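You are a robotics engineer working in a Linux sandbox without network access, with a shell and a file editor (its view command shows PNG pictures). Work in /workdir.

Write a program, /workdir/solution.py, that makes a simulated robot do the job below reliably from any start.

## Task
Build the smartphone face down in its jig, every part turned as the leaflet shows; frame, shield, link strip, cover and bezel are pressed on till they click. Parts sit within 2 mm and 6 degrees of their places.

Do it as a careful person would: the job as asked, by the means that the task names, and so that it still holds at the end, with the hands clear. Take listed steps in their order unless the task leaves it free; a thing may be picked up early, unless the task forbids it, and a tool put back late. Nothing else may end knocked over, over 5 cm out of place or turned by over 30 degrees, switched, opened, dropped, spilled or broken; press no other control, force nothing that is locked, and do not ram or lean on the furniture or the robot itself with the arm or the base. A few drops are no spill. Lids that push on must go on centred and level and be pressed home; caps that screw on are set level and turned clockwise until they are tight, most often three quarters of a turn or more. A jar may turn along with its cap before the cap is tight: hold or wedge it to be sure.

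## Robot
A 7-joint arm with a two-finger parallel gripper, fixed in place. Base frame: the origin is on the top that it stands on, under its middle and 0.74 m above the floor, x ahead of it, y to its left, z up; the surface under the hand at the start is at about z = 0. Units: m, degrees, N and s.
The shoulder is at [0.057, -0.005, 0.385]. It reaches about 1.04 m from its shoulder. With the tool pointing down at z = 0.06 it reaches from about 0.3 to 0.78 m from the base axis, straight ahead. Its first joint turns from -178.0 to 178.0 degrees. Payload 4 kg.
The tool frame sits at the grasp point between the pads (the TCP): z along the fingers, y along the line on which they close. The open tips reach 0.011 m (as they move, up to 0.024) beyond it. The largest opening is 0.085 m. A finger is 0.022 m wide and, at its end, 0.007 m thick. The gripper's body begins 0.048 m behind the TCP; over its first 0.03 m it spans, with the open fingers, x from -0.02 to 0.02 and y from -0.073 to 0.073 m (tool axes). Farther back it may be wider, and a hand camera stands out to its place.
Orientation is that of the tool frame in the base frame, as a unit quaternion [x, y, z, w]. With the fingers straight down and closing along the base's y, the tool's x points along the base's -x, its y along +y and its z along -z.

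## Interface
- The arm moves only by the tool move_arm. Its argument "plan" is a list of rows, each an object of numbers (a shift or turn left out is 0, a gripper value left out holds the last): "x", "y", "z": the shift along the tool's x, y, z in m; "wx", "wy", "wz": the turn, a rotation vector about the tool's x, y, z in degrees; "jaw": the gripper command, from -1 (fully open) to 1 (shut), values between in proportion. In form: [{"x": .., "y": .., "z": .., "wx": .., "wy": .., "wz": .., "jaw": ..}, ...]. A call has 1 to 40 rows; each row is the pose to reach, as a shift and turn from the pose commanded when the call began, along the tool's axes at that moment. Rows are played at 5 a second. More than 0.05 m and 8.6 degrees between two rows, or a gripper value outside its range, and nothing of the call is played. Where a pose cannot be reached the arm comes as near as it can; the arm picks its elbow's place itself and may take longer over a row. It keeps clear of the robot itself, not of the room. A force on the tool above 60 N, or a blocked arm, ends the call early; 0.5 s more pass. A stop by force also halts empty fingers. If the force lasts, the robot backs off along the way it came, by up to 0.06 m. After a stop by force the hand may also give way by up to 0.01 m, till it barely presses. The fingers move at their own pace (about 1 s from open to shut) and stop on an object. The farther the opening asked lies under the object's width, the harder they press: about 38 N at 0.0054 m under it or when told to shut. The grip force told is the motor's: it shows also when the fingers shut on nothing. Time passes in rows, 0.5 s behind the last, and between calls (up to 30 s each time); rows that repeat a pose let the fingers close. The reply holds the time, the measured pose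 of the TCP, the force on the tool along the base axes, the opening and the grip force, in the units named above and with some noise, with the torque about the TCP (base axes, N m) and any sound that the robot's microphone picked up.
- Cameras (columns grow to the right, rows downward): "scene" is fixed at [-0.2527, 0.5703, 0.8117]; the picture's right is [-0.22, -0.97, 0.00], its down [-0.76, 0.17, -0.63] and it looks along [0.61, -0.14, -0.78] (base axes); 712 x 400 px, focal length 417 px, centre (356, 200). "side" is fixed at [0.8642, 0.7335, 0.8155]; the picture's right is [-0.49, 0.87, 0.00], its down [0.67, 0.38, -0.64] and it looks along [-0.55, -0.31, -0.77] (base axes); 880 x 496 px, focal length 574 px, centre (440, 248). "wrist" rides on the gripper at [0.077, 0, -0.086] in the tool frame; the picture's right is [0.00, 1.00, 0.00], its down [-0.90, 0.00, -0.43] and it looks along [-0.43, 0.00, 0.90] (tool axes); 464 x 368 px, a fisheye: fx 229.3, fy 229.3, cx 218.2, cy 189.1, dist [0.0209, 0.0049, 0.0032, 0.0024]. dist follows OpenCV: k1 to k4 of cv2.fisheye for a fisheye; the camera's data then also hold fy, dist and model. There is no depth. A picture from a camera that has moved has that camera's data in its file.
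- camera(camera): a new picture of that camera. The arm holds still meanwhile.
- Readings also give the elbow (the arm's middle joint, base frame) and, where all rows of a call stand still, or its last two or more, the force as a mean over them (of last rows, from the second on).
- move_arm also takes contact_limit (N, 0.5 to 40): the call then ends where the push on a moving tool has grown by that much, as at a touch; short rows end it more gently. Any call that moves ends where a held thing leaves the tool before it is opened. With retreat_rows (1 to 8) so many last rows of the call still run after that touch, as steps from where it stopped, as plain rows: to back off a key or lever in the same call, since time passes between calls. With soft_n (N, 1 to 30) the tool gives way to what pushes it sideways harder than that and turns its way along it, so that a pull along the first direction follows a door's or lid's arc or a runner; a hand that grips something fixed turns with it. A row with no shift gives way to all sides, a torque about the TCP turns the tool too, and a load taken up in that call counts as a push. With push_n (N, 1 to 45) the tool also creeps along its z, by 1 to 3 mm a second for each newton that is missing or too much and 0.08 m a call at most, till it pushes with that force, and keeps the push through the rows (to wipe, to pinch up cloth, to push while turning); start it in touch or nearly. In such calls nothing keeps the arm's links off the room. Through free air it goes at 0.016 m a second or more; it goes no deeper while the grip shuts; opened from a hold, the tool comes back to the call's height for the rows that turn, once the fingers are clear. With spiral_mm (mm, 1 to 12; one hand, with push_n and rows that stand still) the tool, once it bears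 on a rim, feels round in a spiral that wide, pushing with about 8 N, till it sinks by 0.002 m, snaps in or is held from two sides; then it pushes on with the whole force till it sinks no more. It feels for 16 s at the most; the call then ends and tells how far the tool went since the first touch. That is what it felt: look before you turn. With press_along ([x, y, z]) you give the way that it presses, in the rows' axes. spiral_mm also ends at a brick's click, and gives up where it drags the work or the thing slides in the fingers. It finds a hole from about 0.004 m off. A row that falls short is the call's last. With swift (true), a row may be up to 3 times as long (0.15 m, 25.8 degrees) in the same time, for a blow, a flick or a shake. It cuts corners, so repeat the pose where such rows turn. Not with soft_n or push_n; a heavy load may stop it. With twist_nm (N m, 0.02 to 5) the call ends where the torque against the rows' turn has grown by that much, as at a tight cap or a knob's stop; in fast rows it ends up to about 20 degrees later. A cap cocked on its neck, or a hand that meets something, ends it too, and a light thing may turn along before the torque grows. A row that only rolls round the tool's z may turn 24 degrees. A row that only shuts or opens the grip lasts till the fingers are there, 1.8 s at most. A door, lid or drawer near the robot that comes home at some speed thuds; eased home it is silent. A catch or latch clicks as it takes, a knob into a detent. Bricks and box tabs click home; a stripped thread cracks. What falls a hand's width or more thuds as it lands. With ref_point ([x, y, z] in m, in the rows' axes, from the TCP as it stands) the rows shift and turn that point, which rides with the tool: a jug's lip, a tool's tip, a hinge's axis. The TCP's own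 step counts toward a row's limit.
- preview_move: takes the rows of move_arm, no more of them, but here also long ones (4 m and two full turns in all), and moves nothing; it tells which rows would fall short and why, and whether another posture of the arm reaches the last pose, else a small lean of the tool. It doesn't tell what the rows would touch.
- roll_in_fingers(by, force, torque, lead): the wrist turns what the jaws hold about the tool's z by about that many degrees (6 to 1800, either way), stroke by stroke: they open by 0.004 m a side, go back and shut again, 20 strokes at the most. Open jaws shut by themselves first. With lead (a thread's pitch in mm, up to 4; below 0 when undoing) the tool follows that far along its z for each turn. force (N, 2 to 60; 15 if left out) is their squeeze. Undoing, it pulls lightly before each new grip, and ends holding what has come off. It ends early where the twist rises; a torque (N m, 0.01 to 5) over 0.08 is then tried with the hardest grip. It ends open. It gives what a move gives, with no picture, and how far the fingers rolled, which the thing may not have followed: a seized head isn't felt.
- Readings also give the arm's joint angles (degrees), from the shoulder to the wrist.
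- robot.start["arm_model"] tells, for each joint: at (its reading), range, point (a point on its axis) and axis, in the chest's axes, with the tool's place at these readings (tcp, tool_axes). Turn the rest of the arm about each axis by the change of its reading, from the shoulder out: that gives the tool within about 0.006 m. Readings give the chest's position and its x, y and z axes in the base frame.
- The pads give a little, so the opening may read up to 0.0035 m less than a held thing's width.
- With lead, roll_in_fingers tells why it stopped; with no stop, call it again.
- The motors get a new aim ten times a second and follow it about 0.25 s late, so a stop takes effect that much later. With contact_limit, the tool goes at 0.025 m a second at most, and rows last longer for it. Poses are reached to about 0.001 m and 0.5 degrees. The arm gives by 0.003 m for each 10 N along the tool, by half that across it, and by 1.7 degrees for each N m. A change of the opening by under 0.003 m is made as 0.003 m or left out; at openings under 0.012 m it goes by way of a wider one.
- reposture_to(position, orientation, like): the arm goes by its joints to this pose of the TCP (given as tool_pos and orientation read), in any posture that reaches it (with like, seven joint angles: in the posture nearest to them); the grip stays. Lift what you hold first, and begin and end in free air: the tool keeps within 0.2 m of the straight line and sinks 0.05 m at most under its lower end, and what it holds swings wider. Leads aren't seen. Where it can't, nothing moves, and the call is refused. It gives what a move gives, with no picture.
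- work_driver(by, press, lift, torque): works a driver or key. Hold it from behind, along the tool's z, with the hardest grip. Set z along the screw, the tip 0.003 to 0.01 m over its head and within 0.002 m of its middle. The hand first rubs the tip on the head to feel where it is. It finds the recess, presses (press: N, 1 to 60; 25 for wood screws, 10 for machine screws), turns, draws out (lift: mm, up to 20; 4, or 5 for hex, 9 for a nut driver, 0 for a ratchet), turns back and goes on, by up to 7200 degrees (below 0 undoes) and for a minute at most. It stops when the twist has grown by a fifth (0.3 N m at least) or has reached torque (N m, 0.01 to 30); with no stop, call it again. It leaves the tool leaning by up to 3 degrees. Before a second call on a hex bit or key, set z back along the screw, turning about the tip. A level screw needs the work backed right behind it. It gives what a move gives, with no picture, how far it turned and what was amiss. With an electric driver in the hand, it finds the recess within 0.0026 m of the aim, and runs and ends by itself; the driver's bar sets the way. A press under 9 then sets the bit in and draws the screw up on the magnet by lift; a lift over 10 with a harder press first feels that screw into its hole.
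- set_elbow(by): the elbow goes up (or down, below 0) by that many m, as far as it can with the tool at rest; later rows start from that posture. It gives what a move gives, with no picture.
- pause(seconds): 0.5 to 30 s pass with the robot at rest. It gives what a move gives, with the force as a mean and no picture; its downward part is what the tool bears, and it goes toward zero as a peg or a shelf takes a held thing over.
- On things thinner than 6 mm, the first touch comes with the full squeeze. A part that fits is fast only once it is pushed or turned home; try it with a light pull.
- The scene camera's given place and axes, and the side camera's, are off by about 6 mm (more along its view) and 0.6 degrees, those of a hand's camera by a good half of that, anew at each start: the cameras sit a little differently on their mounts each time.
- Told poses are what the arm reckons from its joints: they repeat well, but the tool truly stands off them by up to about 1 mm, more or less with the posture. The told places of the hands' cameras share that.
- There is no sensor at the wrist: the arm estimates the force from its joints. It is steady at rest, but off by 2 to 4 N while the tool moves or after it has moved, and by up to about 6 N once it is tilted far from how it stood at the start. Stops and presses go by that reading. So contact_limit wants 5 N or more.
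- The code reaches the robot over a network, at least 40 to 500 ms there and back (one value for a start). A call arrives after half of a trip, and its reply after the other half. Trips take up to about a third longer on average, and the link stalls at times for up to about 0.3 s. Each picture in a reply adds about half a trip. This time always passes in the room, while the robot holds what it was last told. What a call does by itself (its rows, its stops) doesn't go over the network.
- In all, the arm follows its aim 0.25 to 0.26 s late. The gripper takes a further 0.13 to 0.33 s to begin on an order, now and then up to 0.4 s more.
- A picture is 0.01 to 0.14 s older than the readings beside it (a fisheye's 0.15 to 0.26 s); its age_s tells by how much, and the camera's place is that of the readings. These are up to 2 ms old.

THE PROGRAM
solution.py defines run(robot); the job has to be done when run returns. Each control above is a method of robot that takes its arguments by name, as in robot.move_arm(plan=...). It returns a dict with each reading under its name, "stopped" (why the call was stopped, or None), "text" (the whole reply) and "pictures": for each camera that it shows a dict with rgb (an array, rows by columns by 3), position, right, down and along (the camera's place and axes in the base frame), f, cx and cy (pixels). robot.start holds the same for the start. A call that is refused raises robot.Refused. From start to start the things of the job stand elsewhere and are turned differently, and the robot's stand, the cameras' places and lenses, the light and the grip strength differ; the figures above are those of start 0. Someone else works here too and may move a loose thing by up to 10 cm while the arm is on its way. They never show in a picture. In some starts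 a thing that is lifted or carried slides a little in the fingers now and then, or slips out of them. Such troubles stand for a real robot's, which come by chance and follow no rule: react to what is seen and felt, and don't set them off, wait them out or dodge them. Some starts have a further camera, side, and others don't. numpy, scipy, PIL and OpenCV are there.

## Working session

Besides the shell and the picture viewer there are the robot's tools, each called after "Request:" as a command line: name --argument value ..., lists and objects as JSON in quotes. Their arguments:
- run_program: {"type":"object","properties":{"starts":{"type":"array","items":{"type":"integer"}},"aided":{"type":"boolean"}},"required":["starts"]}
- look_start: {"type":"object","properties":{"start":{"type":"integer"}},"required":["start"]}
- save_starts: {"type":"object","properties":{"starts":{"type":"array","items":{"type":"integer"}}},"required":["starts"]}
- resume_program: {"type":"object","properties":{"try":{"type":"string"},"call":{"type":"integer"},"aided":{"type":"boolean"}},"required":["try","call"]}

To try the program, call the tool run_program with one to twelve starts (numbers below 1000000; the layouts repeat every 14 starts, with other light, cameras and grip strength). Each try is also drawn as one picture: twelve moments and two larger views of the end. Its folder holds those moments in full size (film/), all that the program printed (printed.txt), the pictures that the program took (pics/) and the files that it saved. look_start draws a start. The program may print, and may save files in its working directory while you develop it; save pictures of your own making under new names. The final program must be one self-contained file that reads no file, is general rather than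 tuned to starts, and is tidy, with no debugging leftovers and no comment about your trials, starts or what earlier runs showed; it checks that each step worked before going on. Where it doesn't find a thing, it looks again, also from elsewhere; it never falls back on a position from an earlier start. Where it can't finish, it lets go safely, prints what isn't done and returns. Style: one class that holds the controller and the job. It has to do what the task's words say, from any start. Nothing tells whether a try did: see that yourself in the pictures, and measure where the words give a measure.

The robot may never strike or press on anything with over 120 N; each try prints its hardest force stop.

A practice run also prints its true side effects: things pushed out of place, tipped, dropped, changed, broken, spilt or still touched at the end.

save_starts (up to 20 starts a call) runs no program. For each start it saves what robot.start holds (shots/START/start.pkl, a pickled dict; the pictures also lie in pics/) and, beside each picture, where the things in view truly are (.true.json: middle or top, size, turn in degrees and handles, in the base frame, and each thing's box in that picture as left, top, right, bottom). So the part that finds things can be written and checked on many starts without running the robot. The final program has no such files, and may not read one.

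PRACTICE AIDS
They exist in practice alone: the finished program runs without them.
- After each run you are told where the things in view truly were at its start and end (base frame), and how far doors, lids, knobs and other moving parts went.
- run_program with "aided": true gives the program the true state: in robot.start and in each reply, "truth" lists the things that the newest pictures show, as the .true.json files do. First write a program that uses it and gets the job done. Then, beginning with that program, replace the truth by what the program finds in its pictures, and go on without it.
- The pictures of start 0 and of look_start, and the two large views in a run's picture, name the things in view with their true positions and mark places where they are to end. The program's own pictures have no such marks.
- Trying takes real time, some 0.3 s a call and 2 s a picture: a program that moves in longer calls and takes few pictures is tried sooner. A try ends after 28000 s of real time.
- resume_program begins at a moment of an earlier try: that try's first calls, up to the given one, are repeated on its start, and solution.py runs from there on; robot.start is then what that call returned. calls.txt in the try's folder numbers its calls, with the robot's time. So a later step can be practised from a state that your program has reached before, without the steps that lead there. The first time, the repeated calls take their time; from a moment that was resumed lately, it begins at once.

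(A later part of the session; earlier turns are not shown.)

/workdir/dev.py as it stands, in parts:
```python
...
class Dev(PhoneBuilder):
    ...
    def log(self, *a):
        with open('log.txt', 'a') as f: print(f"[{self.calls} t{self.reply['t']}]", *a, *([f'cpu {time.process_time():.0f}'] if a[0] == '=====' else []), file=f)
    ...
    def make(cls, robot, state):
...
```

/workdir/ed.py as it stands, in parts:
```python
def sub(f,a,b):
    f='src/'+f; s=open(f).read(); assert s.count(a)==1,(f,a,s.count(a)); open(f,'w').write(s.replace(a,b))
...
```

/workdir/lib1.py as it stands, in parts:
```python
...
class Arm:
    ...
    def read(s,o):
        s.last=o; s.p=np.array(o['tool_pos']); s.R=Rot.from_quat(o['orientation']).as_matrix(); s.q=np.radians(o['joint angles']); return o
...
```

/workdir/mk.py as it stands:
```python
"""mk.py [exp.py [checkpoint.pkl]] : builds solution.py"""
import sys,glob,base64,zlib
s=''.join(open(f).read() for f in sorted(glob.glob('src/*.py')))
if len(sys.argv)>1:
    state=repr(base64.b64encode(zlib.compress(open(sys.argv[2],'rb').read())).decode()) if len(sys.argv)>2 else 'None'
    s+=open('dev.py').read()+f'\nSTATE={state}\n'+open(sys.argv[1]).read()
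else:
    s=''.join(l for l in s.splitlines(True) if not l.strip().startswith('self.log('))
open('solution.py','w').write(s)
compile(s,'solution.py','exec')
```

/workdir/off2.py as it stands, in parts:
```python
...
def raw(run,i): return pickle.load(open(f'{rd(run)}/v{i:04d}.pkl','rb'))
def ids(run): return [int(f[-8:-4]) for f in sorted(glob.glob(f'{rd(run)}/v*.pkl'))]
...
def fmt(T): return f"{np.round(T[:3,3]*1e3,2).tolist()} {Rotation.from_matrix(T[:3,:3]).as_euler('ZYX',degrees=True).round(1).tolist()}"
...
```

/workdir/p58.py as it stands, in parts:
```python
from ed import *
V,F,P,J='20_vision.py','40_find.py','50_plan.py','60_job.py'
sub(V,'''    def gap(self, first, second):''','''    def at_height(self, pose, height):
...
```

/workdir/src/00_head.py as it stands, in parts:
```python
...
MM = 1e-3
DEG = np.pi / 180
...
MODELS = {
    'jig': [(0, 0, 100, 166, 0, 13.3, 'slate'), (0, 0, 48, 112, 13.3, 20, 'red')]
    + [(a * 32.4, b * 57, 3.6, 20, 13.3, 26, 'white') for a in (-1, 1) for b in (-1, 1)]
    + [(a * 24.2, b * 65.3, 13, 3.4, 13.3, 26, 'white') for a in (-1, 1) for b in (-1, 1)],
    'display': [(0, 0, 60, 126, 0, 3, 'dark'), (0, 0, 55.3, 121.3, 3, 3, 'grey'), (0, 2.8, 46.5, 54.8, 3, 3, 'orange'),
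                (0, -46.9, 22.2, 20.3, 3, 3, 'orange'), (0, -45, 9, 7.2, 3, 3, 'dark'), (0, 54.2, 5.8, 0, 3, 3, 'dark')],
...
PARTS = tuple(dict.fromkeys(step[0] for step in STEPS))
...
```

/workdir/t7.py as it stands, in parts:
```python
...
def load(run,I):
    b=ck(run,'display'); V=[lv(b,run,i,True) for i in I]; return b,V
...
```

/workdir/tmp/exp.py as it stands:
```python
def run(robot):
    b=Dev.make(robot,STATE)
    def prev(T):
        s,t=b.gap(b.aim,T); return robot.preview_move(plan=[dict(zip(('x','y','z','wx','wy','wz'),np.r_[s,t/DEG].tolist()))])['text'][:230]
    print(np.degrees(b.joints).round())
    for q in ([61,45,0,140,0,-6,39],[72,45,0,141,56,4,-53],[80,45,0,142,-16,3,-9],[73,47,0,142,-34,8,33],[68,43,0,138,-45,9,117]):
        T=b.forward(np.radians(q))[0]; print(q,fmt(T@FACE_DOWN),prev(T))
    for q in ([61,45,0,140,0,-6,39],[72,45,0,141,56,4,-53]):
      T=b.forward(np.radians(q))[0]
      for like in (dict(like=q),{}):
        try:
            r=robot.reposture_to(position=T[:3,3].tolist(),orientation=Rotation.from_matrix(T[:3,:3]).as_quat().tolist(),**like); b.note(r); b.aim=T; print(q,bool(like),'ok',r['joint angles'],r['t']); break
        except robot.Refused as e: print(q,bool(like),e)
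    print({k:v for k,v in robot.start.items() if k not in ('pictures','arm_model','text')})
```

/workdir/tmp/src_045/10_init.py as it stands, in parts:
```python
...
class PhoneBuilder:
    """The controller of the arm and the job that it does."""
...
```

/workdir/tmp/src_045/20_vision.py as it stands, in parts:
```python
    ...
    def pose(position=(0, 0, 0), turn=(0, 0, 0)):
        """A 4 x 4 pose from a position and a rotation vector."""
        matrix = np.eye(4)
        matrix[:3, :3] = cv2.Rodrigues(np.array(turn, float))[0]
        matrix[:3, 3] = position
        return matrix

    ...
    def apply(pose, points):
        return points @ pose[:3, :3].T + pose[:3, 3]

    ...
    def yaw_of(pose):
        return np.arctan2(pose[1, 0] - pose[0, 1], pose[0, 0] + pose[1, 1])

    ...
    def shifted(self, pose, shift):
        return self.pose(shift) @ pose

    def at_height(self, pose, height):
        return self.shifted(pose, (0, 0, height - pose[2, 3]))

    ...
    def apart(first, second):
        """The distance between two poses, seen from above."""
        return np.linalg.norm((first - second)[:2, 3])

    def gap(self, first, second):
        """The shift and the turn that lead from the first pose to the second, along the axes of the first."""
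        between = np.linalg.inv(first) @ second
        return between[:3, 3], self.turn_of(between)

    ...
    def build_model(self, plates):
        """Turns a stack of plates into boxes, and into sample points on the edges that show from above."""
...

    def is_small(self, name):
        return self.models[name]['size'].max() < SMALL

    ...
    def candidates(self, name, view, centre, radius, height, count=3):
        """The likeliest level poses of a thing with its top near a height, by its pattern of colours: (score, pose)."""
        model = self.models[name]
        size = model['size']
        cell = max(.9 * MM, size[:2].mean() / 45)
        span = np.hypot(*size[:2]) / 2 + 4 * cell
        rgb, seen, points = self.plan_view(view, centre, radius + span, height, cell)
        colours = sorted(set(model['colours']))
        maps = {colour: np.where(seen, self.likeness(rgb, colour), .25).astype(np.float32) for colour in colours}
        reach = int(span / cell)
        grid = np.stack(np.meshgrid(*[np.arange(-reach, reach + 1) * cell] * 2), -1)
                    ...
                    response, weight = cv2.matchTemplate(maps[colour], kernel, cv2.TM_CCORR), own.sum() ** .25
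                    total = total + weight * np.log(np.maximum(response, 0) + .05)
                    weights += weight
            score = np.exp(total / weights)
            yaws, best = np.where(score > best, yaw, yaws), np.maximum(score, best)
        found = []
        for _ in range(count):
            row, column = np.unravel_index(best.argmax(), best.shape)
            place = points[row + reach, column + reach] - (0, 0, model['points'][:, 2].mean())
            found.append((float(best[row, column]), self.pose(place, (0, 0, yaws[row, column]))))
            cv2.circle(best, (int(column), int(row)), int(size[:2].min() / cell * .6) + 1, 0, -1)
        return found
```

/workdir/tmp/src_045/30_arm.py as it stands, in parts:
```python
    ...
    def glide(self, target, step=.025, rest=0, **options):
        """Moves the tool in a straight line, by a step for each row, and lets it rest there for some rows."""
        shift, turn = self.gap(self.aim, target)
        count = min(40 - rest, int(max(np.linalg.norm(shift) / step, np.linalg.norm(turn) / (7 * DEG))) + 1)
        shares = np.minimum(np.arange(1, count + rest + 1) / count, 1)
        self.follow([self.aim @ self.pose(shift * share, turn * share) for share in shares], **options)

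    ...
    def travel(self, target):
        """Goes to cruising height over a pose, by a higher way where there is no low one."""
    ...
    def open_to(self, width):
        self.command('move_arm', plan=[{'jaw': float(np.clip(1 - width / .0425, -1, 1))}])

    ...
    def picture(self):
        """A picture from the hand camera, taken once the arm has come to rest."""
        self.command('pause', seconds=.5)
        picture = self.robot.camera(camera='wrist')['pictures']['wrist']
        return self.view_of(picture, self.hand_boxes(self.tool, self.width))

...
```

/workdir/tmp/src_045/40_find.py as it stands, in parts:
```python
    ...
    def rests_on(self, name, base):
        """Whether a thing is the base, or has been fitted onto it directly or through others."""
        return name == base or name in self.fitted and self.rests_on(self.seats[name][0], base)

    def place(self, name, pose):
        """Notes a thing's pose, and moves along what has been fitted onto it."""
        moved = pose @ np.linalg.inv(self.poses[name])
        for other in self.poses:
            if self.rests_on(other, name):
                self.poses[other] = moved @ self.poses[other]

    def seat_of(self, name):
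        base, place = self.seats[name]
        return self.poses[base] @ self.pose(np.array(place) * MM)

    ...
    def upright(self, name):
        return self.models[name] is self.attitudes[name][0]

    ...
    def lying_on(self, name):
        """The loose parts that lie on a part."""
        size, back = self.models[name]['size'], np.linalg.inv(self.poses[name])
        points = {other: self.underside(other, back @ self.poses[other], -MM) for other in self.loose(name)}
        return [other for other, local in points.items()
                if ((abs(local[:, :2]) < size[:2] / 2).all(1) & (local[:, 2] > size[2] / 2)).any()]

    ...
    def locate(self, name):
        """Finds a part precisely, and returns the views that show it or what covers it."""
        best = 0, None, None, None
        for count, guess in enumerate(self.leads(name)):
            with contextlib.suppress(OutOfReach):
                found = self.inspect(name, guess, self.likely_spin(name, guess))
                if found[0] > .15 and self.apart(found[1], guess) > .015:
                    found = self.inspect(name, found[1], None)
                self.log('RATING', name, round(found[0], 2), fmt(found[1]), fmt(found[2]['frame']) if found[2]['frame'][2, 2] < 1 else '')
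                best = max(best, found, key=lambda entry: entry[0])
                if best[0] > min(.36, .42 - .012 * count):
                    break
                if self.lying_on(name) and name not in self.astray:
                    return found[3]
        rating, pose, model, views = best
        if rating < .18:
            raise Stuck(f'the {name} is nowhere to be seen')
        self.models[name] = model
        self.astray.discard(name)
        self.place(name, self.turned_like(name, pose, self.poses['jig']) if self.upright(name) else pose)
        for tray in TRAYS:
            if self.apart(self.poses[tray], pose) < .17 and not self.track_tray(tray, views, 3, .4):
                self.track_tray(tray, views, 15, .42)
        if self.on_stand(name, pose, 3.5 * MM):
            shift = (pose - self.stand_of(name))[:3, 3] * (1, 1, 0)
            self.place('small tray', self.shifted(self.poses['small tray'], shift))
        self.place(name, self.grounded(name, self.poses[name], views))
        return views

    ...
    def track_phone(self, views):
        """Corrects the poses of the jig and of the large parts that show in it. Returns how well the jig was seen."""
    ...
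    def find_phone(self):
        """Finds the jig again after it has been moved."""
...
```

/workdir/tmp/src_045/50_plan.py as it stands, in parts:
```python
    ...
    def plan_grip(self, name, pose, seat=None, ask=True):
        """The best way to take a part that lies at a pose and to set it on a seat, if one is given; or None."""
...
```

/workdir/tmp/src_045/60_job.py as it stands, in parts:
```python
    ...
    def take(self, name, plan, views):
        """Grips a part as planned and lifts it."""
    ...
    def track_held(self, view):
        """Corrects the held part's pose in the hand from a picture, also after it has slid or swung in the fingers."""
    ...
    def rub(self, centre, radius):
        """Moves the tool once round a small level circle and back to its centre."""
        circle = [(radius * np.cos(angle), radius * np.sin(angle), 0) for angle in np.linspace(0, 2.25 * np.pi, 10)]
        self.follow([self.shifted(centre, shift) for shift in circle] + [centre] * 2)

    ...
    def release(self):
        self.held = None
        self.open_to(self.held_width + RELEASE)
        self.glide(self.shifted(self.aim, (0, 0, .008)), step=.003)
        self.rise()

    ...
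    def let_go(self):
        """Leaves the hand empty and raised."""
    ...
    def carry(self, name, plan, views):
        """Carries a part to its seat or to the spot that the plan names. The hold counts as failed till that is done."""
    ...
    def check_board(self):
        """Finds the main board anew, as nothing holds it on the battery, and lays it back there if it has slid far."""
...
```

```bash
cd /workdir; ls runs/045_start166/ck_*strip*; cat > p60.py <<'E'
from ed import *
sub('20_vision.py','''    def is_small(self, name):''','''    def laden_model(self, name):
        """The model of a thing together with the parts that have been fitted onto it."""
        riders = [other for other in PARTS if other != name and self.rests_on(other, name)]
        if not riders or not self.upright(name):
            return self.models[name]
        plates = list(MODELS[name])
        for other in riders:
            x, y, z = self.gap(self.poses[name], self.poses[other])[0] / MM
            plates += [(x + a, y + b, width, length, z + bottom, z + top, colour)
                       for a, b, width, length, bottom, top, colour in MODELS[other]]
        return self.build_model(plates)

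    def is_small(self, name):''')
sub('20_vision.py','''by its pattern of colours: (score, pose)."""
        model = self.models[name]''','''by its pattern of colours: (score, pose)."""
        model = self.laden_model(name)''')
sub('20_vision.py','''- (0, 0, model['points'][:, 2].mean())
            found''','''- (0, 0, self.models[name]['points'][:, 2].mean())
            found''')
sub('40_find.py',"if self.lying_on(name) and name not in self.astray:","if self.lying_on(name) and name not in self.astray | self.fitted:")
E
python3 p60.py; python3 t38.py; grep -l "looking for" runs/04[345]*/printed.txt | wc -l
```

```text
runs/045_start166/ck_0608_link_strip.pkl
0.7973649992641758 [1.45, -1.32, -1.71] [-0.2, 0.2, -0.3] [0.9525492 1.0176045 1.09627  ]
main board (662, 665) 0.67 [-3.34, -1.86, 0.93] [3.8, 0.0, -0.0] plaus 1.0 lying []
main board (710, 713) 0.66 [-5.11, 13.02, 0.84] [-16.3, 0.0, 0.0] plaus 1.0 lying ['link strip']
[(0.67, '[-4.58, 12.63, 0.93] [-15.1, 0.0, 0.0]'), (0.33, '[1.74, -10.29, 0.93] [72.9, 0.0, 0.0]')]
main board (749, 752) 0.69 [-5.23, 12.69, 1.26] [-16.2, 0.0, 0.0] plaus 1.0 lying ['link strip']
[(0.68, '[-5.86, 12.64, 0.93] [-15.1, 0.0, 0.0]'), (0.35, '[2.38, -10.93, 0.93] [72.9, 0.0, 0.0]')]
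main board (786, 789) 0.69 [-5.13, 12.84, 0.9] [-16.3, 0.0, 0.0] plaus 1.0 lying ['link strip']
[(0.67, '[-4.58, 12.63, 0.93] [-15.1, 0.0, 0.0]'), (0.34, '[2.38, -9.65, 0.93] [72.9, 0.0, 0.0]')]
12
```

```bash
cd /workdir; cat > t39.py <<'E'
from t7 import *
PhoneBuilder.log=lambda *a:None
n=0
for d in sorted(glob.glob('runs/04[2345]_*')):
    run=(int(d[5:8]),int(d.split('start')[1]))
    if 'looking' not in open(d+'/printed.txt').read(): continue
    for i in ids(run):
        if i<60: continue
        o=raw(run,i)
        if not o['hand'] or 'jig' not in o['poses']: continue
        J=o['poses']['jig']; e=J[:3,3]-o['picture']['position']
        if abs(np.linalg.norm(e)-.35)<.006 and e@o['picture']['along']/np.linalg.norm(e)>.98:
            res=[]
            for lad in (0,1):
                b,V=load(run,[i]); v=dict(V[0],middle=J[:3,3])
                if not lad: b.laden_model=lambda name:b.models[name]
                b.look_at=lambda *a,**k:dict(v,middle=b.poses['jig'][:3,3])
                b.place('jig',b.shifted(J@b.pose(turn=(0,0,.4)),(.05,-.04,0))); t=time.time()
                b.find_phone(); res.append(fmt(np.linalg.inv(J)@b.poses['jig'])+' %.1fs'%(time.time()-t))
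            print(run,i,len(b.fitted),*res); n+=1
    if n>14: break
E
python3 t39.py
```

```text
(42, 126) 919 13 [0.39, -1.04, -0.4] [-0.1, 0.0, 0.0] 0.6s [0.39, -1.04, -0.4] [-0.1, 0.0, 0.0] 1.1s
(42, 127) 830 11 [0.48, -1.62, -0.37] [0.1, 0.0, 0.0] 0.4s [0.48, -1.62, -0.37] [0.1, 0.0, 0.0] 1.0s
(42, 127) 989 11 [0.5, -1.46, -0.09] [-0.0, 0.0, 0.0] 0.4s [0.5, -1.45, -0.09] [-0.0, 0.0, 0.0] 1.0s
(42, 127) 1145 11 [0.42, -0.48, -0.06] [-0.0, 0.0, 0.0] 0.4s [0.42, -0.48, -0.06] [-0.0, 0.0, 0.0] 1.0s
(42, 133) 119 0 [-0.32, 0.2, 0.02] [-0.1, 0.0, 0.0] 0.1s [-0.32, 0.2, 0.02] [-0.1, 0.0, 0.0] 0.1s
(42, 135) 1374 11 [0.14, -0.21, 0.14] [-0.1, 0.0, 0.0] 0.4s [0.14, -0.21, 0.14] [-0.1, 0.0, 0.0] 0.9s
(42, 135) 1629 13 [-0.11, -0.32, -0.13] [-0.2, 0.0, 0.0] 0.5s [-0.11, -0.32, -0.13] [-0.2, 0.0, 0.0] 0.8s
(42, 136) 842 11 [-0.1, -1.23, 0.36] [0.2, 0.0, 0.0] 0.4s [-0.08, -1.23, 0.36] [0.2, 0.0, 0.0] 0.9s
(42, 136) 881 11 [0.26, -1.18, -0.02] [0.6, 0.0, 0.0] 0.4s [0.26, -1.18, -0.02] [0.6, 0.0, 0.0] 1.0s
(43, 139) 764 11 [-0.11, -1.53, 0.48] [0.0, 0.0, 0.0] 0.4s [-0.2, -1.42, 0.49] [0.1, 0.0, 0.0] 1.0s
(43, 140) 968 13 [-0.31, 0.09, -0.2] [0.1, 0.0, 0.0] 0.5s [-0.31, 0.09, -0.2] [0.1, 0.0, 0.0] 0.8s
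(43, 148) 773 10 [0.19, -0.41, 0.2] [0.0, 0.0, 0.0] 0.4s [0.19, -0.41, 0.2] [0.0, 0.0, 0.0] 0.8s
(44, 154) 577 10 [-0.05, 0.07, 0.16] [0.1, 0.0, 0.0] 0.4s [-0.05, 0.07, 0.16] [0.1, 0.0, 0.0] 0.9s
(45, 166) 706 11 [0.2, -0.13, 0.07] [-0.0, 0.0, 0.0] 0.4s [0.2, -0.13, 0.07] [-0.0, 0.0, 0.0] 0.9s
(45, 172) 450 8 [-0.11, -0.5, -0.03] [-0.1, 0.0, 0.0] 0.4s [-0.11, -0.5, -0.03] [-0.1, 0.0, 0.0] 0.8s
```

```bash
cd /workdir; cat > e_x6.py <<'E'
def truths(b,tag):
    r=b.robot.camera(camera='wrist'); b.calls+=1
    T=r.get('truth') or []
    if isinstance(T,dict): T=T.get('things',T)
    s=''
    for t in T:
        for k in ('main board','link strip'):
            if k in t['name']: s+=f" | {k[:4]} tilt {t['tilt']} yaw {t['yaw']} {np.round(b.apply(np.linalg.inv(b.poses['battery']),np.array(t['centre']))/MM,1).tolist()}"
    b.log('TRUE',tag,s)
_c=Dev.command
def command(self,control,**k):
    _c(self,control,**k)
    if getattr(self,'watch',0) and control=='move_arm': truths(self,f"z {np.round(self.apply(np.linalg.inv(self.poses['battery']),self.tool[:3,3])/MM,1).tolist()} w {self.width}")
Dev.command=command
_s=Dev.settle
def settle(self,t,tol=.3*MM,tries=3):
    if tries==4 and self.held=='link strip': self.watch=1; truths(self,'start')
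    _s(self,t,tol,tries)
Dev.settle=settle
def run(robot):
    b=Dev.make(robot,STATE)
    try:
        for k in range(7):
            try:
                b.open_to(.085); b.check_board(); views=b.locate('link strip')
                plan=b.plan_grip('link strip',b.poses['link strip'],b.seat_of('link strip'))
                b.carry('link strip',plan,views); b.watch=0
            except Trouble: b.watch=0; b.let_go()
    except Exception: print(traceback.format_exc()[-700:])
E
python3 mk.py e_x6.py runs/045_start166/ck_0608_link_strip.pkl
```

```text
(no output)
```

Request:
resume_program --try "045_start166" --call 608 --aided true

```text
start 166: the program ran to its end; ended at 1372 s after 395 calls; force stops 0; side effects: none; picture: runs/047_start166/film.png
truly, at the start (base frame, m): display panel middle [0.629, 0.308, 0.013], turned 178.0 degrees; black loudspeaker middle [0.251, 0.324, 0.014], turned 178.0 degrees; blue charging board middle [0.197, 0.326, 0.013], turned 178.0 degrees; vibration motor middle [0.203, 0.388, 0.014], turned 178.0 degrees; green main board middle [0.244, 0.262, 0.014], turned 178.0 degrees; white earpiece middle [0.351, 0.383, 0.014], turned 178.0 degrees; gold camera middle [0.301, 0.384, 0.014], turned 178.0 degrees; silver camera middle [0.253, 0.386, 0.015], turned 178.0 degrees; flat phone battery middle [0.579, 0.466, 0.002], turned -73.0 degrees; phone frame middle [0.727, 0.363, 0.013], turned 129.0 degrees; copper shield middle [0.171, 0.264, 0.012], turned 178.0 degrees; orange link strip middle [0.134, 0.356, 0.012], turned 178.0 degrees; teal phone cover middle [0.814, 0.299, 0.009], turned 177.0 degrees; camera bezel middle [0.322, 0.336, 0.013], turned 178.0 degrees; blue parts tray middle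 [0.241, 0.324, 0.007], turned 178.0 degrees; phone jig middle [0.49, 0.305, 0.013], turned 180.0 degrees
truly, at the end (base frame, m): display panel middle [0.49, 0.305, 0.022], turned -180.0 degrees; black loudspeaker middle [0.509, 0.356, 0.028], turned 180.0 degrees; blue charging board middle [0.488, 0.356, 0.028], turned 180.0 degrees; vibration motor middle [0.47, 0.356, 0.028], turned 180.0 degrees; green main board middle [0.489, 0.309, 0.033], turned 178.0 degrees; white earpiece middle [0.505, 0.253, 0.028], turned 180.0 degrees; gold camera middle [0.486, 0.253, 0.029], turned 180.0 degrees; silver camera middle [0.471, 0.253, 0.029], turned 180.0 degrees; flat phone battery middle [0.49, 0.318, 0.028], turned 180.0 degrees; phone frame middle [0.49, 0.305, 0.026], turned 180.0 degrees; copper shield middle [0.504, 0.309, 0.036], turned 177.0 degrees; orange link strip middle [0.489, 0.352, 0.037], turned -2.0 degrees; teal phone cover middle [0.814, 0.299, 0.009], turned 177.0 degrees; camera bezel middle [0.322, 0.335, 0.013], turned 178.0 degrees; phone jig middle [0.49, 0.305, 0.013], turned -180.0 degrees; blue parts tray middle [0.722, 0.304, 0.006], turned 177.0 degrees
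```

```bash
cd /workdir; grep -E "TRUE|BOARD|above|TROUBLE" runs/047_start166/log.txt | sed -E 's/^\[([0-9]+) t[0-9.]+\] /\1 /' | cut -c1-170 | head -80
```

```text
615 BOARD [-0.2  0.4  0. ] [-0.   0.   0.7]
642 above rim 2.7 drop 0.0 [-0.4, -0.06, 4.05] [0.1, 0.2, 0.2]
643 TRUE start  | main tilt 0 yaw -179.0 [-0.2, 11.2, 7.0] | link tilt 1 yaw -178.0 [1.0, -30.8, 14.0]
645 TRUE z [1.7, -30.2, 34.9] w 0.01  | main tilt 0 yaw -179.0 [-0.2, 11.2, 7.0] | link tilt 0 yaw -178.0 [2.0, -30.8, 14.0]
647 TRUE z [1.4, -31.1, 34.8] w 0.01  | main tilt 0 yaw -179.0 [-0.2, 11.2, 7.0] | link tilt 0 yaw -178.0 [1.0, -31.8, 14.0]
649 TRUE z [1.3, -31.1, 34.8] w 0.01  | main tilt 0 yaw -179.0 [-0.2, 11.2, 7.0] | link tilt 0 yaw -178.0 [1.0, -31.8, 14.0]
651 TRUE z [1.0, -30.1, 34.9] w 0.01  | main tilt 0 yaw -141.0 [6.8, 14.1, 7.0] | link tilt 1 yaw -178.0 [1.1, -29.8, 14.0]
653 TRUE z [0.5, -30.1, 33.6] w 0.01  | main tilt 0 yaw -141.0 [5.8, 14.1, 7.0] | link tilt 1 yaw -178.0 [0.0, -30.8, 12.0]
655 TRUE z [0.6, -29.9, 32.1] w 0.0141  | main tilt 0 yaw -141.0 [5.8, 14.1, 7.0] | link tilt 11 yaw -179.0 [0.0, -31.8, 8.0]
657 TRUE z [1.1, -29.8, 39.9] w 0.0141  | main tilt 0 yaw -141.0 [5.8, 14.1, 7.0] | link tilt 11 yaw -179.0 [0.0, -31.8, 8.0]
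659 TRUE z [1.1, -29.9, 46.8] w 0.0141  | main tilt 0 yaw -141.0 [5.8, 14.1, 7.0] | link tilt 11 yaw -179.0 [0.0, -31.8, 8.0]
666 BOARD [6.  2.7 0. ] [ 0.  -0.  38.3]
721 above rim -0.0 drop 0.0 [-0.13, -0.17, 2.21] [0.2, -0.1, -0.0]
759 above rim 2.7 drop 0.0 [-0.13, 0.21, 4.42] [-0.1, 0.1, 0.1]
760 TRUE start  | main tilt 0 yaw -179.0 [-0.2, 11.6, 7.1] | link tilt 1 yaw 1.0 [0.3, -31.4, 14.1]
762 TRUE z [1.4, -32.6, 33.6] w 0.01  | main tilt 0 yaw -179.0 [0.8, 10.6, 7.1] | link tilt 1 yaw 1.0 [1.3, -31.4, 13.1]
764 TRUE z [0.4, -32.0, 33.7] w 0.01  | main tilt 0 yaw -180.0 [-0.2, 11.6, 7.1] | link tilt 0 yaw 1.0 [0.3, -31.4, 13.1]
766 TRUE z [0.4, -32.1, 33.9] w 0.01  | main tilt 0 yaw -180.0 [-0.2, 11.6, 7.1] | link tilt 1 yaw 1.0 [0.3, -31.4, 13.1]
768 TRUE z [0.4, -32.1, 33.8] w 0.01  | main tilt 0 yaw -180.0 [-0.2, 11.6, 7.1] | link tilt 1 yaw 1.0 [0.3, -31.4, 13.1]
770 TRUE z [0.5, -32.0, 31.7] w 0.01  | main tilt 0 yaw -180.0 [-0.2, 11.6, 7.1] | link tilt 1 yaw 1.0 [0.3, -31.4, 11.1]
772 TRUE z [0.5, -32.0, 31.7] w 0.0141  | main tilt 0 yaw -180.0 [-0.2, 11.6, 7.1] | link tilt 0 yaw 1.0 [0.3, -31.4, 11.1]
774 TRUE z [0.4, -32.6, 39.5] w 0.0141  | main tilt 0 yaw -180.0 [-0.2, 11.6, 7.1] | link tilt 0 yaw 1.0 [0.3, -31.4, 11.1]
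776 TRUE z [0.4, -32.4, 46.4] w 0.0141  | main tilt 0 yaw -180.0 [-0.2, 11.6, 7.1] | link tilt 0 yaw 1.0 [0.3, -31.4, 11.1]
783 BOARD [-0.2 -0.8  0.1] [-0.   0.  -0.1]
805 above rim 2.7 drop 0.0 [0.11, 0.56, 3.89] [0.0, -0.0, 0.0]
806 TRUE start  | main tilt 0 yaw -180.0 [-0.4, 11.4, 7.3] | link tilt 0 yaw 1.0 [1.1, -31.6, 14.3]
808 TRUE z [0.0, -31.9, 35.1] w 0.01  | main tilt 0 yaw -180.0 [-0.4, 11.4, 7.3] | link tilt 0 yaw 1.0 [0.1, -32.6, 14.3]
810 TRUE z [0.8, -31.0, 34.2] w 0.01  | main tilt 0 yaw -180.0 [-0.4, 11.4, 7.3] | link tilt 0 yaw 1.0 [1.1, -31.6, 13.3]
812 TRUE z [0.1, -31.9, 35.1] w 0.01  | main tilt 0 yaw -180.0 [-0.4, 11.4, 7.3] | link tilt 0 yaw 1.0 [0.1, -32.6, 14.3]
814 TRUE z [0.8, -31.1, 34.1] w 0.01  | main tilt 0 yaw -180.0 [-0.4, 11.4, 7.3] | link tilt 0 yaw 1.0 [1.1, -31.6, 13.3]
816 TRUE z [0.8, -31.2, 32.2] w 0.01  | main tilt 1 yaw -180.0 [-0.4, 11.4, 7.3] | link tilt 0 yaw 1.0 [1.1, -31.6, 11.3]
818 TRUE z [0.8, -31.2, 32.1] w 0.0141  | main tilt 0 yaw -180.0 [-0.4, 11.4, 7.3] | link tilt 0 yaw 1.0 [1.1, -31.6, 11.3]
820 TRUE z [1.0, -31.0, 39.7] w 0.0141  | main tilt 0 yaw -180.0 [-0.4, 11.4, 7.3] | link tilt 0 yaw 1.0 [1.1, -31.6, 11.3]
822 TRUE z [1.0, -31.2, 46.4] w 0.0141  | main tilt 0 yaw -180.0 [-0.4, 11.4, 7.3] | link tilt 0 yaw 1.0 [1.1, -31.6, 11.3]
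829 BOARD [-0.1 -0.4  0.6] [-0.  0. -0.]
852 above rim 2.7 drop 0.0 [0.1, -0.04, 3.9] [0.2, 0.1, 0.1]
853 TRUE start  | main tilt 0 yaw -179.0 [-0.4, 10.5, 7.6] | link tilt 1 yaw 1.0 [0.1, -32.5, 13.6]
855 TRUE z [0.4, -31.6, 35.6] w 0.01  | main tilt 0 yaw -179.0 [-0.4, 10.5, 7.6] | link tilt 1 yaw 0.0 [0.1, -32.5, 13.6]
857 TRUE z [0.6, -31.8, 34.6] w 0.01  | main tilt 0 yaw -180.0 [-0.4, 10.5, 7.6] | link tilt 1 yaw 0.0 [0.1, -32.5, 12.6]
859 TRUE z [0.5, -31.7, 34.6] w 0.01  | main tilt 0 yaw -180.0 [-0.4, 10.5, 7.6] | link tilt 1 yaw 1.0 [0.1, -32.5, 12.6]
861 TRUE z [0.4, -31.5, 35.6] w 0.01  | main tilt 0 yaw -180.0 [-0.4, 10.5, 7.6] | link tilt 1 yaw 1.0 [0.1, -32.5, 13.6]
863 TRUE z [-0.5, -31.0, 32.7] w 0.01  | main tilt 1 yaw -180.0 [-1.4, 11.5, 7.6] | link tilt 1 yaw 1.0 [-0.9, -31.5, 11.6]
865 TRUE z [0.5, -31.5, 31.6] w 0.0141  | main tilt 0 yaw -180.0 [-0.4, 10.5, 7.6] | link tilt 0 yaw 1.0 [0.1, -31.5, 11.6]
867 TRUE z [0.2, -31.2, 40.4] w 0.0141  | main tilt 0 yaw -180.0 [-0.4, 10.5, 7.6] | link tilt 0 yaw 1.0 [0.1, -31.5, 11.6]
869 TRUE z [0.4, -31.5, 47.5] w 0.0141  | main tilt 0 yaw -180.0 [-0.4, 10.5, 7.6] | link tilt 0 yaw 1.0 [0.1, -31.5, 11.6]
876 BOARD [-0.2 -1.2  0.1] [-0.   0.  -0.3]
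899 above rim 2.7 drop 0.0 [0.01, 0.12, 3.69] [0.0, -0.1, -0.3]
900 TRUE start  | main tilt 0 yaw -180.0 [-0.5, 10.6, 7.4] | link tilt 1 yaw 0.0 [-0.0, -31.4, 14.4]
902 TRUE z [0.2, -31.5, 35.1] w 0.01  | main tilt 0 yaw -180.0 [-0.5, 10.6, 7.4] | link tilt 0 yaw 0.0 [-0.0, -32.4, 14.4]
904 TRUE z [0.5, -31.9, 34.1] w 0.01  | main tilt 0 yaw 178.0 [0.5, 10.6, 7.4] | link tilt 0 yaw 0.0 [-0.0, -32.4, 13.4]
906 TRUE z [0.8, -30.9, 35.3] w 0.01  | main tilt 0 yaw 178.0 [0.5, 10.6, 7.4] | link tilt 0 yaw 0.0 [1.0, -31.4, 14.4]
908 TRUE z [0.2, -31.8, 34.1] w 0.01  | main tilt 0 yaw 178.0 [0.5, 10.6, 7.4] | link tilt 0 yaw 0.0 [-0.0, -32.4, 13.4]
910 TRUE z [0.4, -31.6, 31.9] w 0.01  | main tilt 1 yaw 178.0 [0.5, 10.6, 7.4] | link tilt 0 yaw 0.0 [-0.0, -32.4, 11.4]
912 TRUE z [0.4, -31.6, 31.9] w 0.0141  | main tilt 0 yaw 178.0 [0.5, 10.6, 7.4] | link tilt 0 yaw 0.0 [-0.0, -32.4, 11.4]
914 TRUE z [0.1, -31.7, 40.0] w 0.0141  | main tilt 0 yaw 178.0 [0.5, 10.6, 7.4] | link tilt 0 yaw 0.0 [-0.0, -32.4, 11.4]
916 TRUE z [0.5, -31.5, 47.0] w 0.0141  | main tilt 0 yaw 178.0 [0.5, 10.6, 7.4] | link tilt 0 yaw 0.0 [-0.0, -32.4, 11.4]
923 BOARD [ 1.2 -1.7  0.2] [-0.   0.  -2.3]
945 above rim 2.7 drop 0.0 [-0.54, -0.19, 4.53] [0.4, 0.2, 0.1]
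946 TRUE start  | main tilt 0 yaw 179.0 [0.6, 10.4, 7.4] | link tilt 0 yaw -1.0 [-0.9, -32.5, 15.4]
948 TRUE z [0.3, -32.0, 35.1] w 0.01  | main tilt 0 yaw 179.0 [0.6, 10.4, 7.4] | link tilt 1 yaw -2.0 [0.1, -32.6, 13.4]
950 TRUE z [0.4, -31.8, 32.8] w 0.01  | main tilt 1 yaw 178.0 [0.6, 10.4, 7.4] | link tilt 1 yaw -2.0 [0.1, -32.6, 11.4]
952 TRUE z [0.4, -31.8, 32.8] w 0.0141  | main tilt 0 yaw 178.0 [0.6, 10.4, 7.4] | link tilt 0 yaw -2.0 [0.1, -32.6, 11.4]
954 TRUE z [0.4, -32.0, 40.5] w 0.0141  | main tilt 0 yaw 178.0 [0.6, 10.4, 7.4] | link tilt 0 yaw -2.0 [0.1, -32.6, 11.4]
956 TRUE z [0.8, -31.8, 46.9] w 0.0141  | main tilt 0 yaw 178.0 [0.6, 10.4, 7.4] | link tilt 0 yaw -2.0 [0.1, -32.6, 11.4]
963 BOARD [ 1.2 -1.8  0.2] [-0.   0.  -2.3]
986 above rim 2.7 drop 0.0 [0.14, -0.24, 3.73] [-0.2, 0.2, 0.1]
987 TRUE start  | main tilt 0 yaw 179.0 [1.8, 10.6, 7.6] | link tilt 1 yaw -2.0 [0.3, -33.4, 14.6]
989 TRUE z [-0.1, -32.3, 35.8] w 0.01  | main tilt 0 yaw 179.0 [1.8, 10.6, 7.6] | link tilt 1 yaw -2.0 [0.3, -32.4, 14.6]
991 TRUE z [0.9, -32.9, 35.6] w 0.01  | main tilt 0 yaw 179.0 [1.8, 10.6, 7.6] | link tilt 0 yaw -2.0 [0.3, -32.4, 14.6]
993 TRUE z [0.8, -32.9, 35.6] w 0.01  | main tilt 0 yaw 179.0 [1.8, 10.6, 7.6] | link tilt 1 yaw -2.0 [0.3, -32.4, 14.6]
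995 TRUE z [0.9, -32.8, 34.6] w 0.01  | main tilt 0 yaw 178.0 [1.8, 9.6, 7.6] | link tilt 1 yaw -2.0 [0.3, -32.4, 13.6]
997 TRUE z [0.1, -32.7, 32.3] w 0.01  | main tilt 2 yaw 178.0 [0.8, 10.6, 8.6] | link tilt 0 yaw -2.0 [0.3, -32.4, 11.6]
999 TRUE z [-0.0, -32.5, 32.2] w 0.0141  | main tilt 0 yaw 178.0 [0.8, 10.6, 7.6] | link tilt 0 yaw -2.0 [0.3, -32.4, 11.6]
1001 TRUE z [-0.0, -32.7, 41.3] w 0.0141  | main tilt 0 yaw 178.0 [0.8, 10.6, 7.6] | link tilt 0 yaw -2.0 [0.3, -32.4, 11.6]
1003 TRUE z [0.4, -32.5, 46.7] w 0.0141  | main tilt 0 yaw 178.0 [0.8, 10.6, 7.6] | link tilt 0 yaw -2.0 [0.3, -32.4, 11.6]
```

```bash
cd /workdir; cat > e_x7.py <<'E'
def truths(b,tag):
    r=b.robot.camera(camera='wrist'); b.calls+=1
    T=r.get('truth') or []
    if isinstance(T,dict): T=T.get('things',T)
    out=None
    for t in T:
        if 'main board' in t['name']:
            out=b.pose(np.array(t['centre']),(0,0,t['yaw']*DEG))
            b.log('TRUE',tag,fmt(np.linalg.inv(b.seat_of('link strip'))@b.poses['link strip']).split('] ')[0],t['yaw'],np.round(b.apply(np.linalg.inv(b.poses['battery']),np.array(t['centre']))/MM,1).tolist())
    return out
def run(robot):
    b=Dev.make(robot,STATE); n='link strip'
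    try:
        b.open_to(.085); b.check_board(); views=b.locate(n)
        b.take(n,b.plan_grip(n,b.poses[n],b.seat_of(n)),views)
        b.travel(b.seat_of(n)@np.linalg.inv(b.grip))
        for h in (.0073,.0058):
            v=b.picture(); b.track_held(v); b.track_phone([v]); tool=b.seat_of(n)@np.linalg.inv(b.grip)
            b.glide(b.shifted(tool,(0,0,h)),step=.008,rest=2)
        truths(b,'start')
        for h in (4.9,4.9,4.2):
            b.settle(b.shifted(tool,(0,0,h*MM))); b.rub(b.aim,1.8*MM); truths(b,f'rub {h}')
        for dx,dy in ((0,0),(.7,0),(-.7,0),(0,1),(0,-1),(0,0),(.7,1),(-.7,-1),(0,1.8),(0,-1.8),(1.3,0),(-1.3,0)):
            b.settle(b.shifted(tool,(dx*MM,dy*MM,4.9*MM)))
            b.glide(b.at_height(b.aim,tool[2,3]+.7*MM),step=.7*MM,rest=3,contact_limit=6); truths(b,f'down {dx} {dy}')
            b.glide(b.at_height(b.aim,tool[2,3]+5.2*MM),step=2*MM)
        for h in (3.6,3.2,2.8,2.4):
            b.settle(b.shifted(tool,(0,0,h*MM))); b.rub(b.aim,1.2*MM); truths(b,f'rub {h}')
    except Exception: print(traceback.format_exc()[-700:])
E
python3 mk.py e_x7.py runs/045_start166/ck_0608_link_strip.pkl
```

```text
(no output)
```

Request:
resume_program --try "045_start166" --call 608 --aided true

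```text
start 166: the program ran to its end; ended at 1089 s after 133 calls; force stops 0; side effects: sp link is still touched; picture: runs/048_start166/film.png
truly, at the start (base frame, m): display panel middle [0.629, 0.308, 0.013], turned 178.0 degrees; black loudspeaker middle [0.251, 0.324, 0.014], turned 178.0 degrees; blue charging board middle [0.197, 0.326, 0.013], turned 178.0 degrees; vibration motor middle [0.203, 0.388, 0.014], turned 178.0 degrees; green main board middle [0.244, 0.262, 0.014], turned 178.0 degrees; white earpiece middle [0.351, 0.383, 0.014], turned 178.0 degrees; gold camera middle [0.301, 0.384, 0.014], turned 178.0 degrees; silver camera middle [0.253, 0.386, 0.015], turned 178.0 degrees; flat phone battery middle [0.579, 0.466, 0.002], turned -73.0 degrees; phone frame middle [0.727, 0.363, 0.013], turned 129.0 degrees; copper shield middle [0.171, 0.264, 0.012], turned 178.0 degrees; orange link strip middle [0.134, 0.356, 0.012], turned 178.0 degrees; teal phone cover middle [0.814, 0.299, 0.009], turned 177.0 degrees; camera bezel middle [0.322, 0.336, 0.013], turned 178.0 degrees; blue parts tray middle [0.241, 0.324, 0.007], turned 178.0 degrees; phone jig middle [0.49, 0.305, 0.013], turned 180.0 degrees
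truly, at the end (base frame, m): display panel middle [0.49, 0.305, 0.022], turned -180.0 degrees; black loudspeaker middle [0.509, 0.356, 0.028], turned 180.0 degrees; blue charging board middle [0.489, 0.356, 0.028], turned 180.0 degrees; vibration motor middle [0.47, 0.356, 0.028], turned 180.0 degrees; green main board middle [0.496, 0.28, 0.032], turned 162.0 degrees; white earpiece middle [0.505, 0.253, 0.028], turned 178.0 degrees; gold camera middle [0.486, 0.253, 0.029], turned 180.0 degrees; silver camera middle [0.471, 0.253, 0.029], turned 180.0 degrees; flat phone battery middle [0.49, 0.319, 0.028], turned 180.0 degrees; phone frame middle [0.49, 0.305, 0.026], turned 180.0 degrees; copper shield middle [0.51, 0.275, 0.035], turned 162.0 degrees; orange link strip middle [0.487, 0.349, 0.039], turned -178.0 degrees; teal phone cover middle [0.814, 0.299, 0.009], turned 177.0 degrees; camera bezel middle [0.322, 0.335, 0.013], turned 178.0 degrees; phone jig middle [0.49, 0.305, 0.013], turned -180.0 degrees; blue parts tray middle [0.722, 0.304, 0.006], turned 177.0 degrees
```

```bash
cd /workdir; grep -E "TRUE|BOARD|above|TROUBLE" runs/048_start166/log.txt | sed -E 's/^\[([0-9]+) t[0-9.]+\] /\1 /' | cut -c1-170 | head -80
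```

```text
615 BOARD [-0.1  0.3  0.2] [-0.   0.   0.6]
643 TRUE start [-0.01, -0.42, 6.08 -179.0 [-0.5, 11.4, 7.0]
648 TRUE rub 4.9 [-0.62, -0.02, 4.68 -179.0 [-0.5, 11.4, 7.0]
653 TRUE rub 4.9 [-0.09, 0.18, 4.78 -179.0 [-0.5, 11.4, 7.0]
658 TRUE rub 4.2 [0.4, -0.23, 4.08 -179.0 [-0.5, 11.4, 7.0]
663 TRUE down 0 0 [0.66, 0.17, 0.88 -177.0 [-0.5, 11.4, 7.0]
667 TRUE down 0.7 0 [-0.58, 0.04, 1.08 -179.0 [-0.5, 11.4, 7.0]
671 TRUE down -0.7 0 [0.61, 0.16, 1.28 -177.0 [-0.5, 11.4, 7.0]
677 TRUE down 0 1 [-0.67, -1.28, 1.18 -177.0 [-0.5, 11.4, 7.0]
683 TRUE down 0 -1 [0.1, 1.07, 0.48 162.0 [-6.0, 38.5, 6.0]
689 TRUE down 0 0 [-0.53, -0.07, 1.08 162.0 [-6.0, 38.5, 6.0]
695 TRUE down 0.7 1 [-0.45, -0.97, 0.98 162.0 [-6.0, 38.5, 6.0]
699 TRUE down -0.7 -1 [0.98, 0.57, 1.08 162.0 [-6.0, 38.5, 6.0]
705 TRUE down 0 1.8 [0.02, -1.91, 0.88 162.0 [-6.0, 38.5, 6.0]
711 TRUE down 0 -1.8 [-0.08, 1.63, 0.68 162.0 [-6.0, 38.5, 6.0]
717 TRUE down 1.3 0 [-1.43, -0.03, 0.48 162.0 [-6.0, 38.5, 6.0]
722 TRUE down -1.3 0 [1.06, -0.5, 0.48 162.0 [-6.0, 38.5, 6.0]
728 TRUE rub 3.6 [-0.34, -0.46, 3.38 162.0 [-6.0, 38.5, 6.0]
732 TRUE rub 3.2 [0.28, 0.12, 3.28 162.0 [-6.0, 38.5, 6.0]
737 TRUE rub 2.8 [-0.23, -0.27, 2.78 162.0 [-6.0, 38.5, 6.0]
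741 TRUE rub 2.4 [0.07, 0.05, 2.58 162.0 [-6.0, 38.5, 6.0]
```

```bash
cd /workdir; cat > e_x7.py <<'E'
def truths(b,tag):
    r=b.robot.camera(camera='wrist'); b.calls+=1
    T=r.get('truth') or []
    if isinstance(T,dict): T=T.get('things',T)
    for t in T:
        if 'main board' in t['name']:
            out=b.pose(np.array(t['centre']),(0,0,t['yaw']*DEG))
            b.log('TRUE',tag,fmt(np.linalg.inv(b.seat_of('link strip'))@b.poses['link strip']).split('] ')[0],'F',b.force[2],'tilt',t['tilt'],t['yaw'],np.round(b.apply(np.linalg.inv(b.poses['battery']),np.array(t['centre']))/MM,1).tolist())
            return out
def run(robot):
    b=Dev.make(robot,STATE); n='link strip'
    todo=[(0,-.8),(.6,-.8),(-.6,-.8),(0,-1.5),(0,-.8),(.6,-.8),(-.6,-.8),(0,0),(0,0),(1,0),(-1,0),(0,.6),(0,1.2),(.6,1.2),(-.6,1.2),(0,1.8),(-1.5,0),(1.5,0),(0,1.2),(0,-.8),(0,-.8)]
    try:
      while todo and b.calls<1250:
       try:
        b.open_to(.085); b.check_board(); views=b.locate(n)
        b.take(n,b.plan_grip(n,b.poses[n],b.seat_of(n)),views)
        b.travel(b.seat_of(n)@np.linalg.inv(b.grip))
        for h in (.0073,.0058):
            v=b.picture(); b.track_held(v); b.track_phone([v]); tool=b.seat_of(n)@np.linalg.inv(b.grip)
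            b.glide(b.shifted(tool,(0,0,h)),step=.008,rest=2)
        T0=truths(b,'start'); R=b.seat_of(n)[:3,:3]
        while todo:
            dx,dy=todo.pop(0)
            b.settle(b.shifted(tool,R@(dx*MM,dy*MM,4.9*MM)),.3*MM,4)
            b.glide(b.at_height(b.aim,tool[2,3]+.7*MM),step=.7*MM,rest=3,contact_limit=6); T=truths(b,f'down {dx} {dy}')
            if T is None or b.apart(T,T0)>.0018 or abs(b.yaw_of(np.linalg.inv(T)@T0))>2.5*DEG: break
            b.glide(b.at_height(b.aim,tool[2,3]+5.2*MM),step=2*MM)
        b.release(); b.place(n,b.seat_of(n))
       except Trouble: b.let_go()
    except Exception: print(traceback.format_exc()[-700:])
E
python3 mk.py e_x7.py runs/045_start166/ck_0608_link_strip.pkl
```

```text
(no output)
```

Request:
resume_program --try "045_start166" --call 608 --aided true

```text
start 166: the program ran to its end; ended at 1409 s after 364 calls; force stops 0; side effects: none; picture: runs/049_start166/film.png
truly, at the start (base frame, m): display panel middle [0.629, 0.308, 0.013], turned 178.0 degrees; black loudspeaker middle [0.251, 0.324, 0.014], turned 178.0 degrees; blue charging board middle [0.197, 0.326, 0.013], turned 178.0 degrees; vibration motor middle [0.203, 0.388, 0.014], turned 178.0 degrees; green main board middle [0.244, 0.262, 0.014], turned 178.0 degrees; white earpiece middle [0.351, 0.383, 0.014], turned 178.0 degrees; gold camera middle [0.301, 0.384, 0.014], turned 178.0 degrees; silver camera middle [0.253, 0.386, 0.015], turned 178.0 degrees; flat phone battery middle [0.579, 0.466, 0.002], turned -73.0 degrees; phone frame middle [0.727, 0.363, 0.013], turned 129.0 degrees; copper shield middle [0.171, 0.264, 0.012], turned 178.0 degrees; orange link strip middle [0.134, 0.356, 0.012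], turned 178.0 degrees; teal phone cover middle [0.814, 0.299, 0.009], turned 177.0 degrees; camera bezel middle [0.322, 0.336, 0.013], turned 178.0 degrees; blue parts tray middle [0.241, 0.324, 0.007], turned 178.0 degrees; phone jig middle [0.49, 0.305, 0.013], turned 180.0 degrees
truly, at the end (base frame, m): display panel middle [0.49, 0.305, 0.022], turned -180.0 degrees; black loudspeaker middle [0.509, 0.356, 0.028], turned 180.0 degrees; blue charging board middle [0.489, 0.356, 0.028], turned 180.0 degrees; vibration motor middle [0.471, 0.356, 0.028], turned 180.0 degrees; green main board middle [0.491, 0.307, 0.033], turned -179.0 degrees; white earpiece middle [0.506, 0.253, 0.028], turned 180.0 degrees; gold camera middle [0.487, 0.253, 0.029], turned 180.0 degrees; silver camera middle [0.471, 0.253, 0.029], turned 180.0 degrees; flat phone battery middle [0.491, 0.318, 0.028], turned 180.0 degrees; phone frame middle [0.49, 0.305, 0.026], turned 180.0 degrees; copper shield middle [0.506, 0.307, 0.036], turned -180.0 degrees; orange link strip middle [0.489, 0.35, 0.037], turned 1.0 degrees; teal phone cover middle [0.814, 0.299, 0.009], turned 177.0 degrees; camera bezel middle [0.322, 0.335, 0.013], turned 178.0 degrees; phone jig middle [0.49, 0.305, 0.013], turned -180.0 degrees; blue parts tray middle [0.722, 0.304, 0.006], turned 177.0 degrees
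looking for the link strip
```

```bash
cd /workdir; grep -E "TRUE|BOARD|above|TROUBLE|RATING|MEND|set down" runs/049_start166/log.txt | sed -E 's/^\[([0-9]+) t[0-9.]+\] /\1 /' | cut -c1-130 | head -90
```

```text
615 RATING main board 0.71 [489.87, 306.36, 31.2] [-178.6, -0.0, -0.0] 
615 BOARD [-0.1  0.3  0.2] [-0.   0.   0.6]
623 RATING link strip 0.99 [133.49, 354.7, 10.99] [-1.7, -0.0, -0.0] 
644 TRUE start [0.18, -0.23, 5.46 F 0.84 tilt 0 -179.0 [-0.6, 11.5, 7.1]
649 TRUE down 0 -0.8 [-0.31, -1.1, 1.76 F 3.04 tilt 0 -174.0 [0.2, 4.5, 7.1]
659 RATING main board 0.71 [488.51, 313.13, 31.07] [-174.2, 0.0, 0.0] 
659 BOARD [ 0.7 -6.5  0. ] [-0.  0.  5.]
667 RATING main board 0.7 [488.48, 313.25, 30.82] [-174.3, 0.0, 0.0] 
673 RATING link strip 0.68 [487.03, 350.22, 32.57] [-178.5, 2.3, 6.9] 
688 set down link strip [676.14, 305.11, 11.46] [87.3, -0.0, -0.2] 39.3
698 RATING main board 0.63 [488.6, 313.41, 31.16] [-173.8, 0.0, 0.0] 
714 above rim -0.0 drop 0.1 [0.08, -0.29, 1.98] [-0.0, 0.1, -0.1]
727 RATING main board 0.59 [489.24, 306.96, 30.94] [-178.9, -0.0, 0.0] 
733 RATING link strip 0.9 [675.94, 305.08, 11.61] [87.1, 0.0, -0.0] 
751 TRUE start [-0.02, -0.44, 5.34 F 1.29 tilt 0 -179.0 [-0.5, 13.3, 7.2]
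757 TRUE down 0.6 -0.8 [0.61, -0.9, 0.54 F 1.99 tilt 2 -178.0 [-0.5, 12.3, 8.2]
764 TRUE down -0.6 -0.8 [-0.46, -0.83, 1.23 F 0.79 tilt 2 -179.0 [-0.5, 12.3, 8.2]
771 TRUE down 0 -1.5 [-0.24, -1.14, 0.94 F -0.25 tilt 2 -178.0 [-0.5, 12.3, 8.2]
778 TRUE down 0 -0.8 [0.39, -1.32, 0.74 F 1.85 tilt 2 -178.0 [-0.5, 12.3, 8.2]
785 TRUE down 0.6 -0.8 [0.5, -0.82, 1.04 F 0.72 tilt 2 -178.0 [-0.5, 12.3, 8.2]
792 TRUE down -0.6 -0.8 [-0.13, -0.64, 0.84 F 1.47 tilt 2 -179.0 [-0.5, 12.3, 8.2]
796 TRUE down 0 0 [0.1, 0.15, 1.24 F 0.46 tilt 1 -178.0 [-0.5, 13.3, 8.2]
803 TRUE down 0 0 [0.08, -0.34, 1.04 F 2.38 tilt 2 -178.0 [-1.5, 12.3, 8.2]
808 TRUE down 1 0 [1.18, -0.47, 1.04 F 0.35 tilt 2 -177.0 [-0.5, 12.3, 8.2]
815 TRUE down -1 0 [-2.04, -0.18, 2.74 F 3.47 tilt 0 -177.0 [-1.5, 12.3, 7.2]
819 TRUE down 0 0.6 [0.39, 0.45, 1.14 F 1.05 tilt 2 -177.0 [-1.5, 13.3, 8.2]
826 TRUE down 0 1.2 [0.2, 1.25, 0.84 F 0.99 tilt 2 -178.0 [-1.4, 14.3, 8.2]
833 TRUE down 0.6 1.2 [1.07, 1.07, 0.84 F 1.63 tilt 2 -177.0 [-0.4, 14.3, 8.2]
840 TRUE down -0.6 1.2 [-0.76, 1.46, 0.84 F 1.22 tilt 2 -179.0 [-0.4, 14.3, 8.2]
847 TRUE down 0 1.8 [0.28, 1.49, 0.84 F 0.23 tilt 2 -178.0 [-0.4, 14.3, 8.2]
854 TRUE down -1.5 0 [-2.92, -0.39, 2.04 F 4.86 tilt 0 -178.0 [-1.4, 14.3, 7.2]
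861 TRUE down 1.5 0 [1.95, 0.36, 0.54 F 0.05 tilt 2 -177.0 [-0.5, 13.3, 8.2]
867 TRUE down 0 1.2 [0.08, 0.81, 0.54 F 0.33 tilt 0 152.0 [-4.5, 11.4, 7.2]
877 RATING main board 0.56 [493.97, 308.82, 30.57] [152.5, 0.0, -0.0] 
877 BOARD [-4.5 -0.6  0.1] [ -0.   -0.  -28.2]
885 RATING main board 0.56 [494.01, 308.62, 31.06] [152.5, -0.0, 0.0] 
885 MEND main board 0
901 above rim 6.5 drop 0.0 [0.24, -0.24, 8.06] [0.1, -0.0, 0.1]
916 RATING main board 0.59 [490.25, 307.1, 30.82] [-179.3, -0.0, -0.0] 
922 RATING link strip 0.06 [488.24, 312.34, 41.15] [-125.3, 0.0, -0.0] 
937 RATING link strip 0.48 [491.8, 400.85, 13.39] [-153.5, -0.1, 20.9] 
956 TRUE start [-0.3, -0.01, 6.22 F 0.7 tilt 0 -179.0 [0.3, 12.4, 7.2]
962 TRUE down 0 -0.8 [0.44, -1.04, 1.01 F 0.25 tilt 0 -178.0 [-0.7, 11.5, 7.2]
969 TRUE down 0 -0.8 [-0.05, 0.01, 0.81 F 0.25 tilt 0 -179.0 [-0.7, 12.5, 7.2]
```

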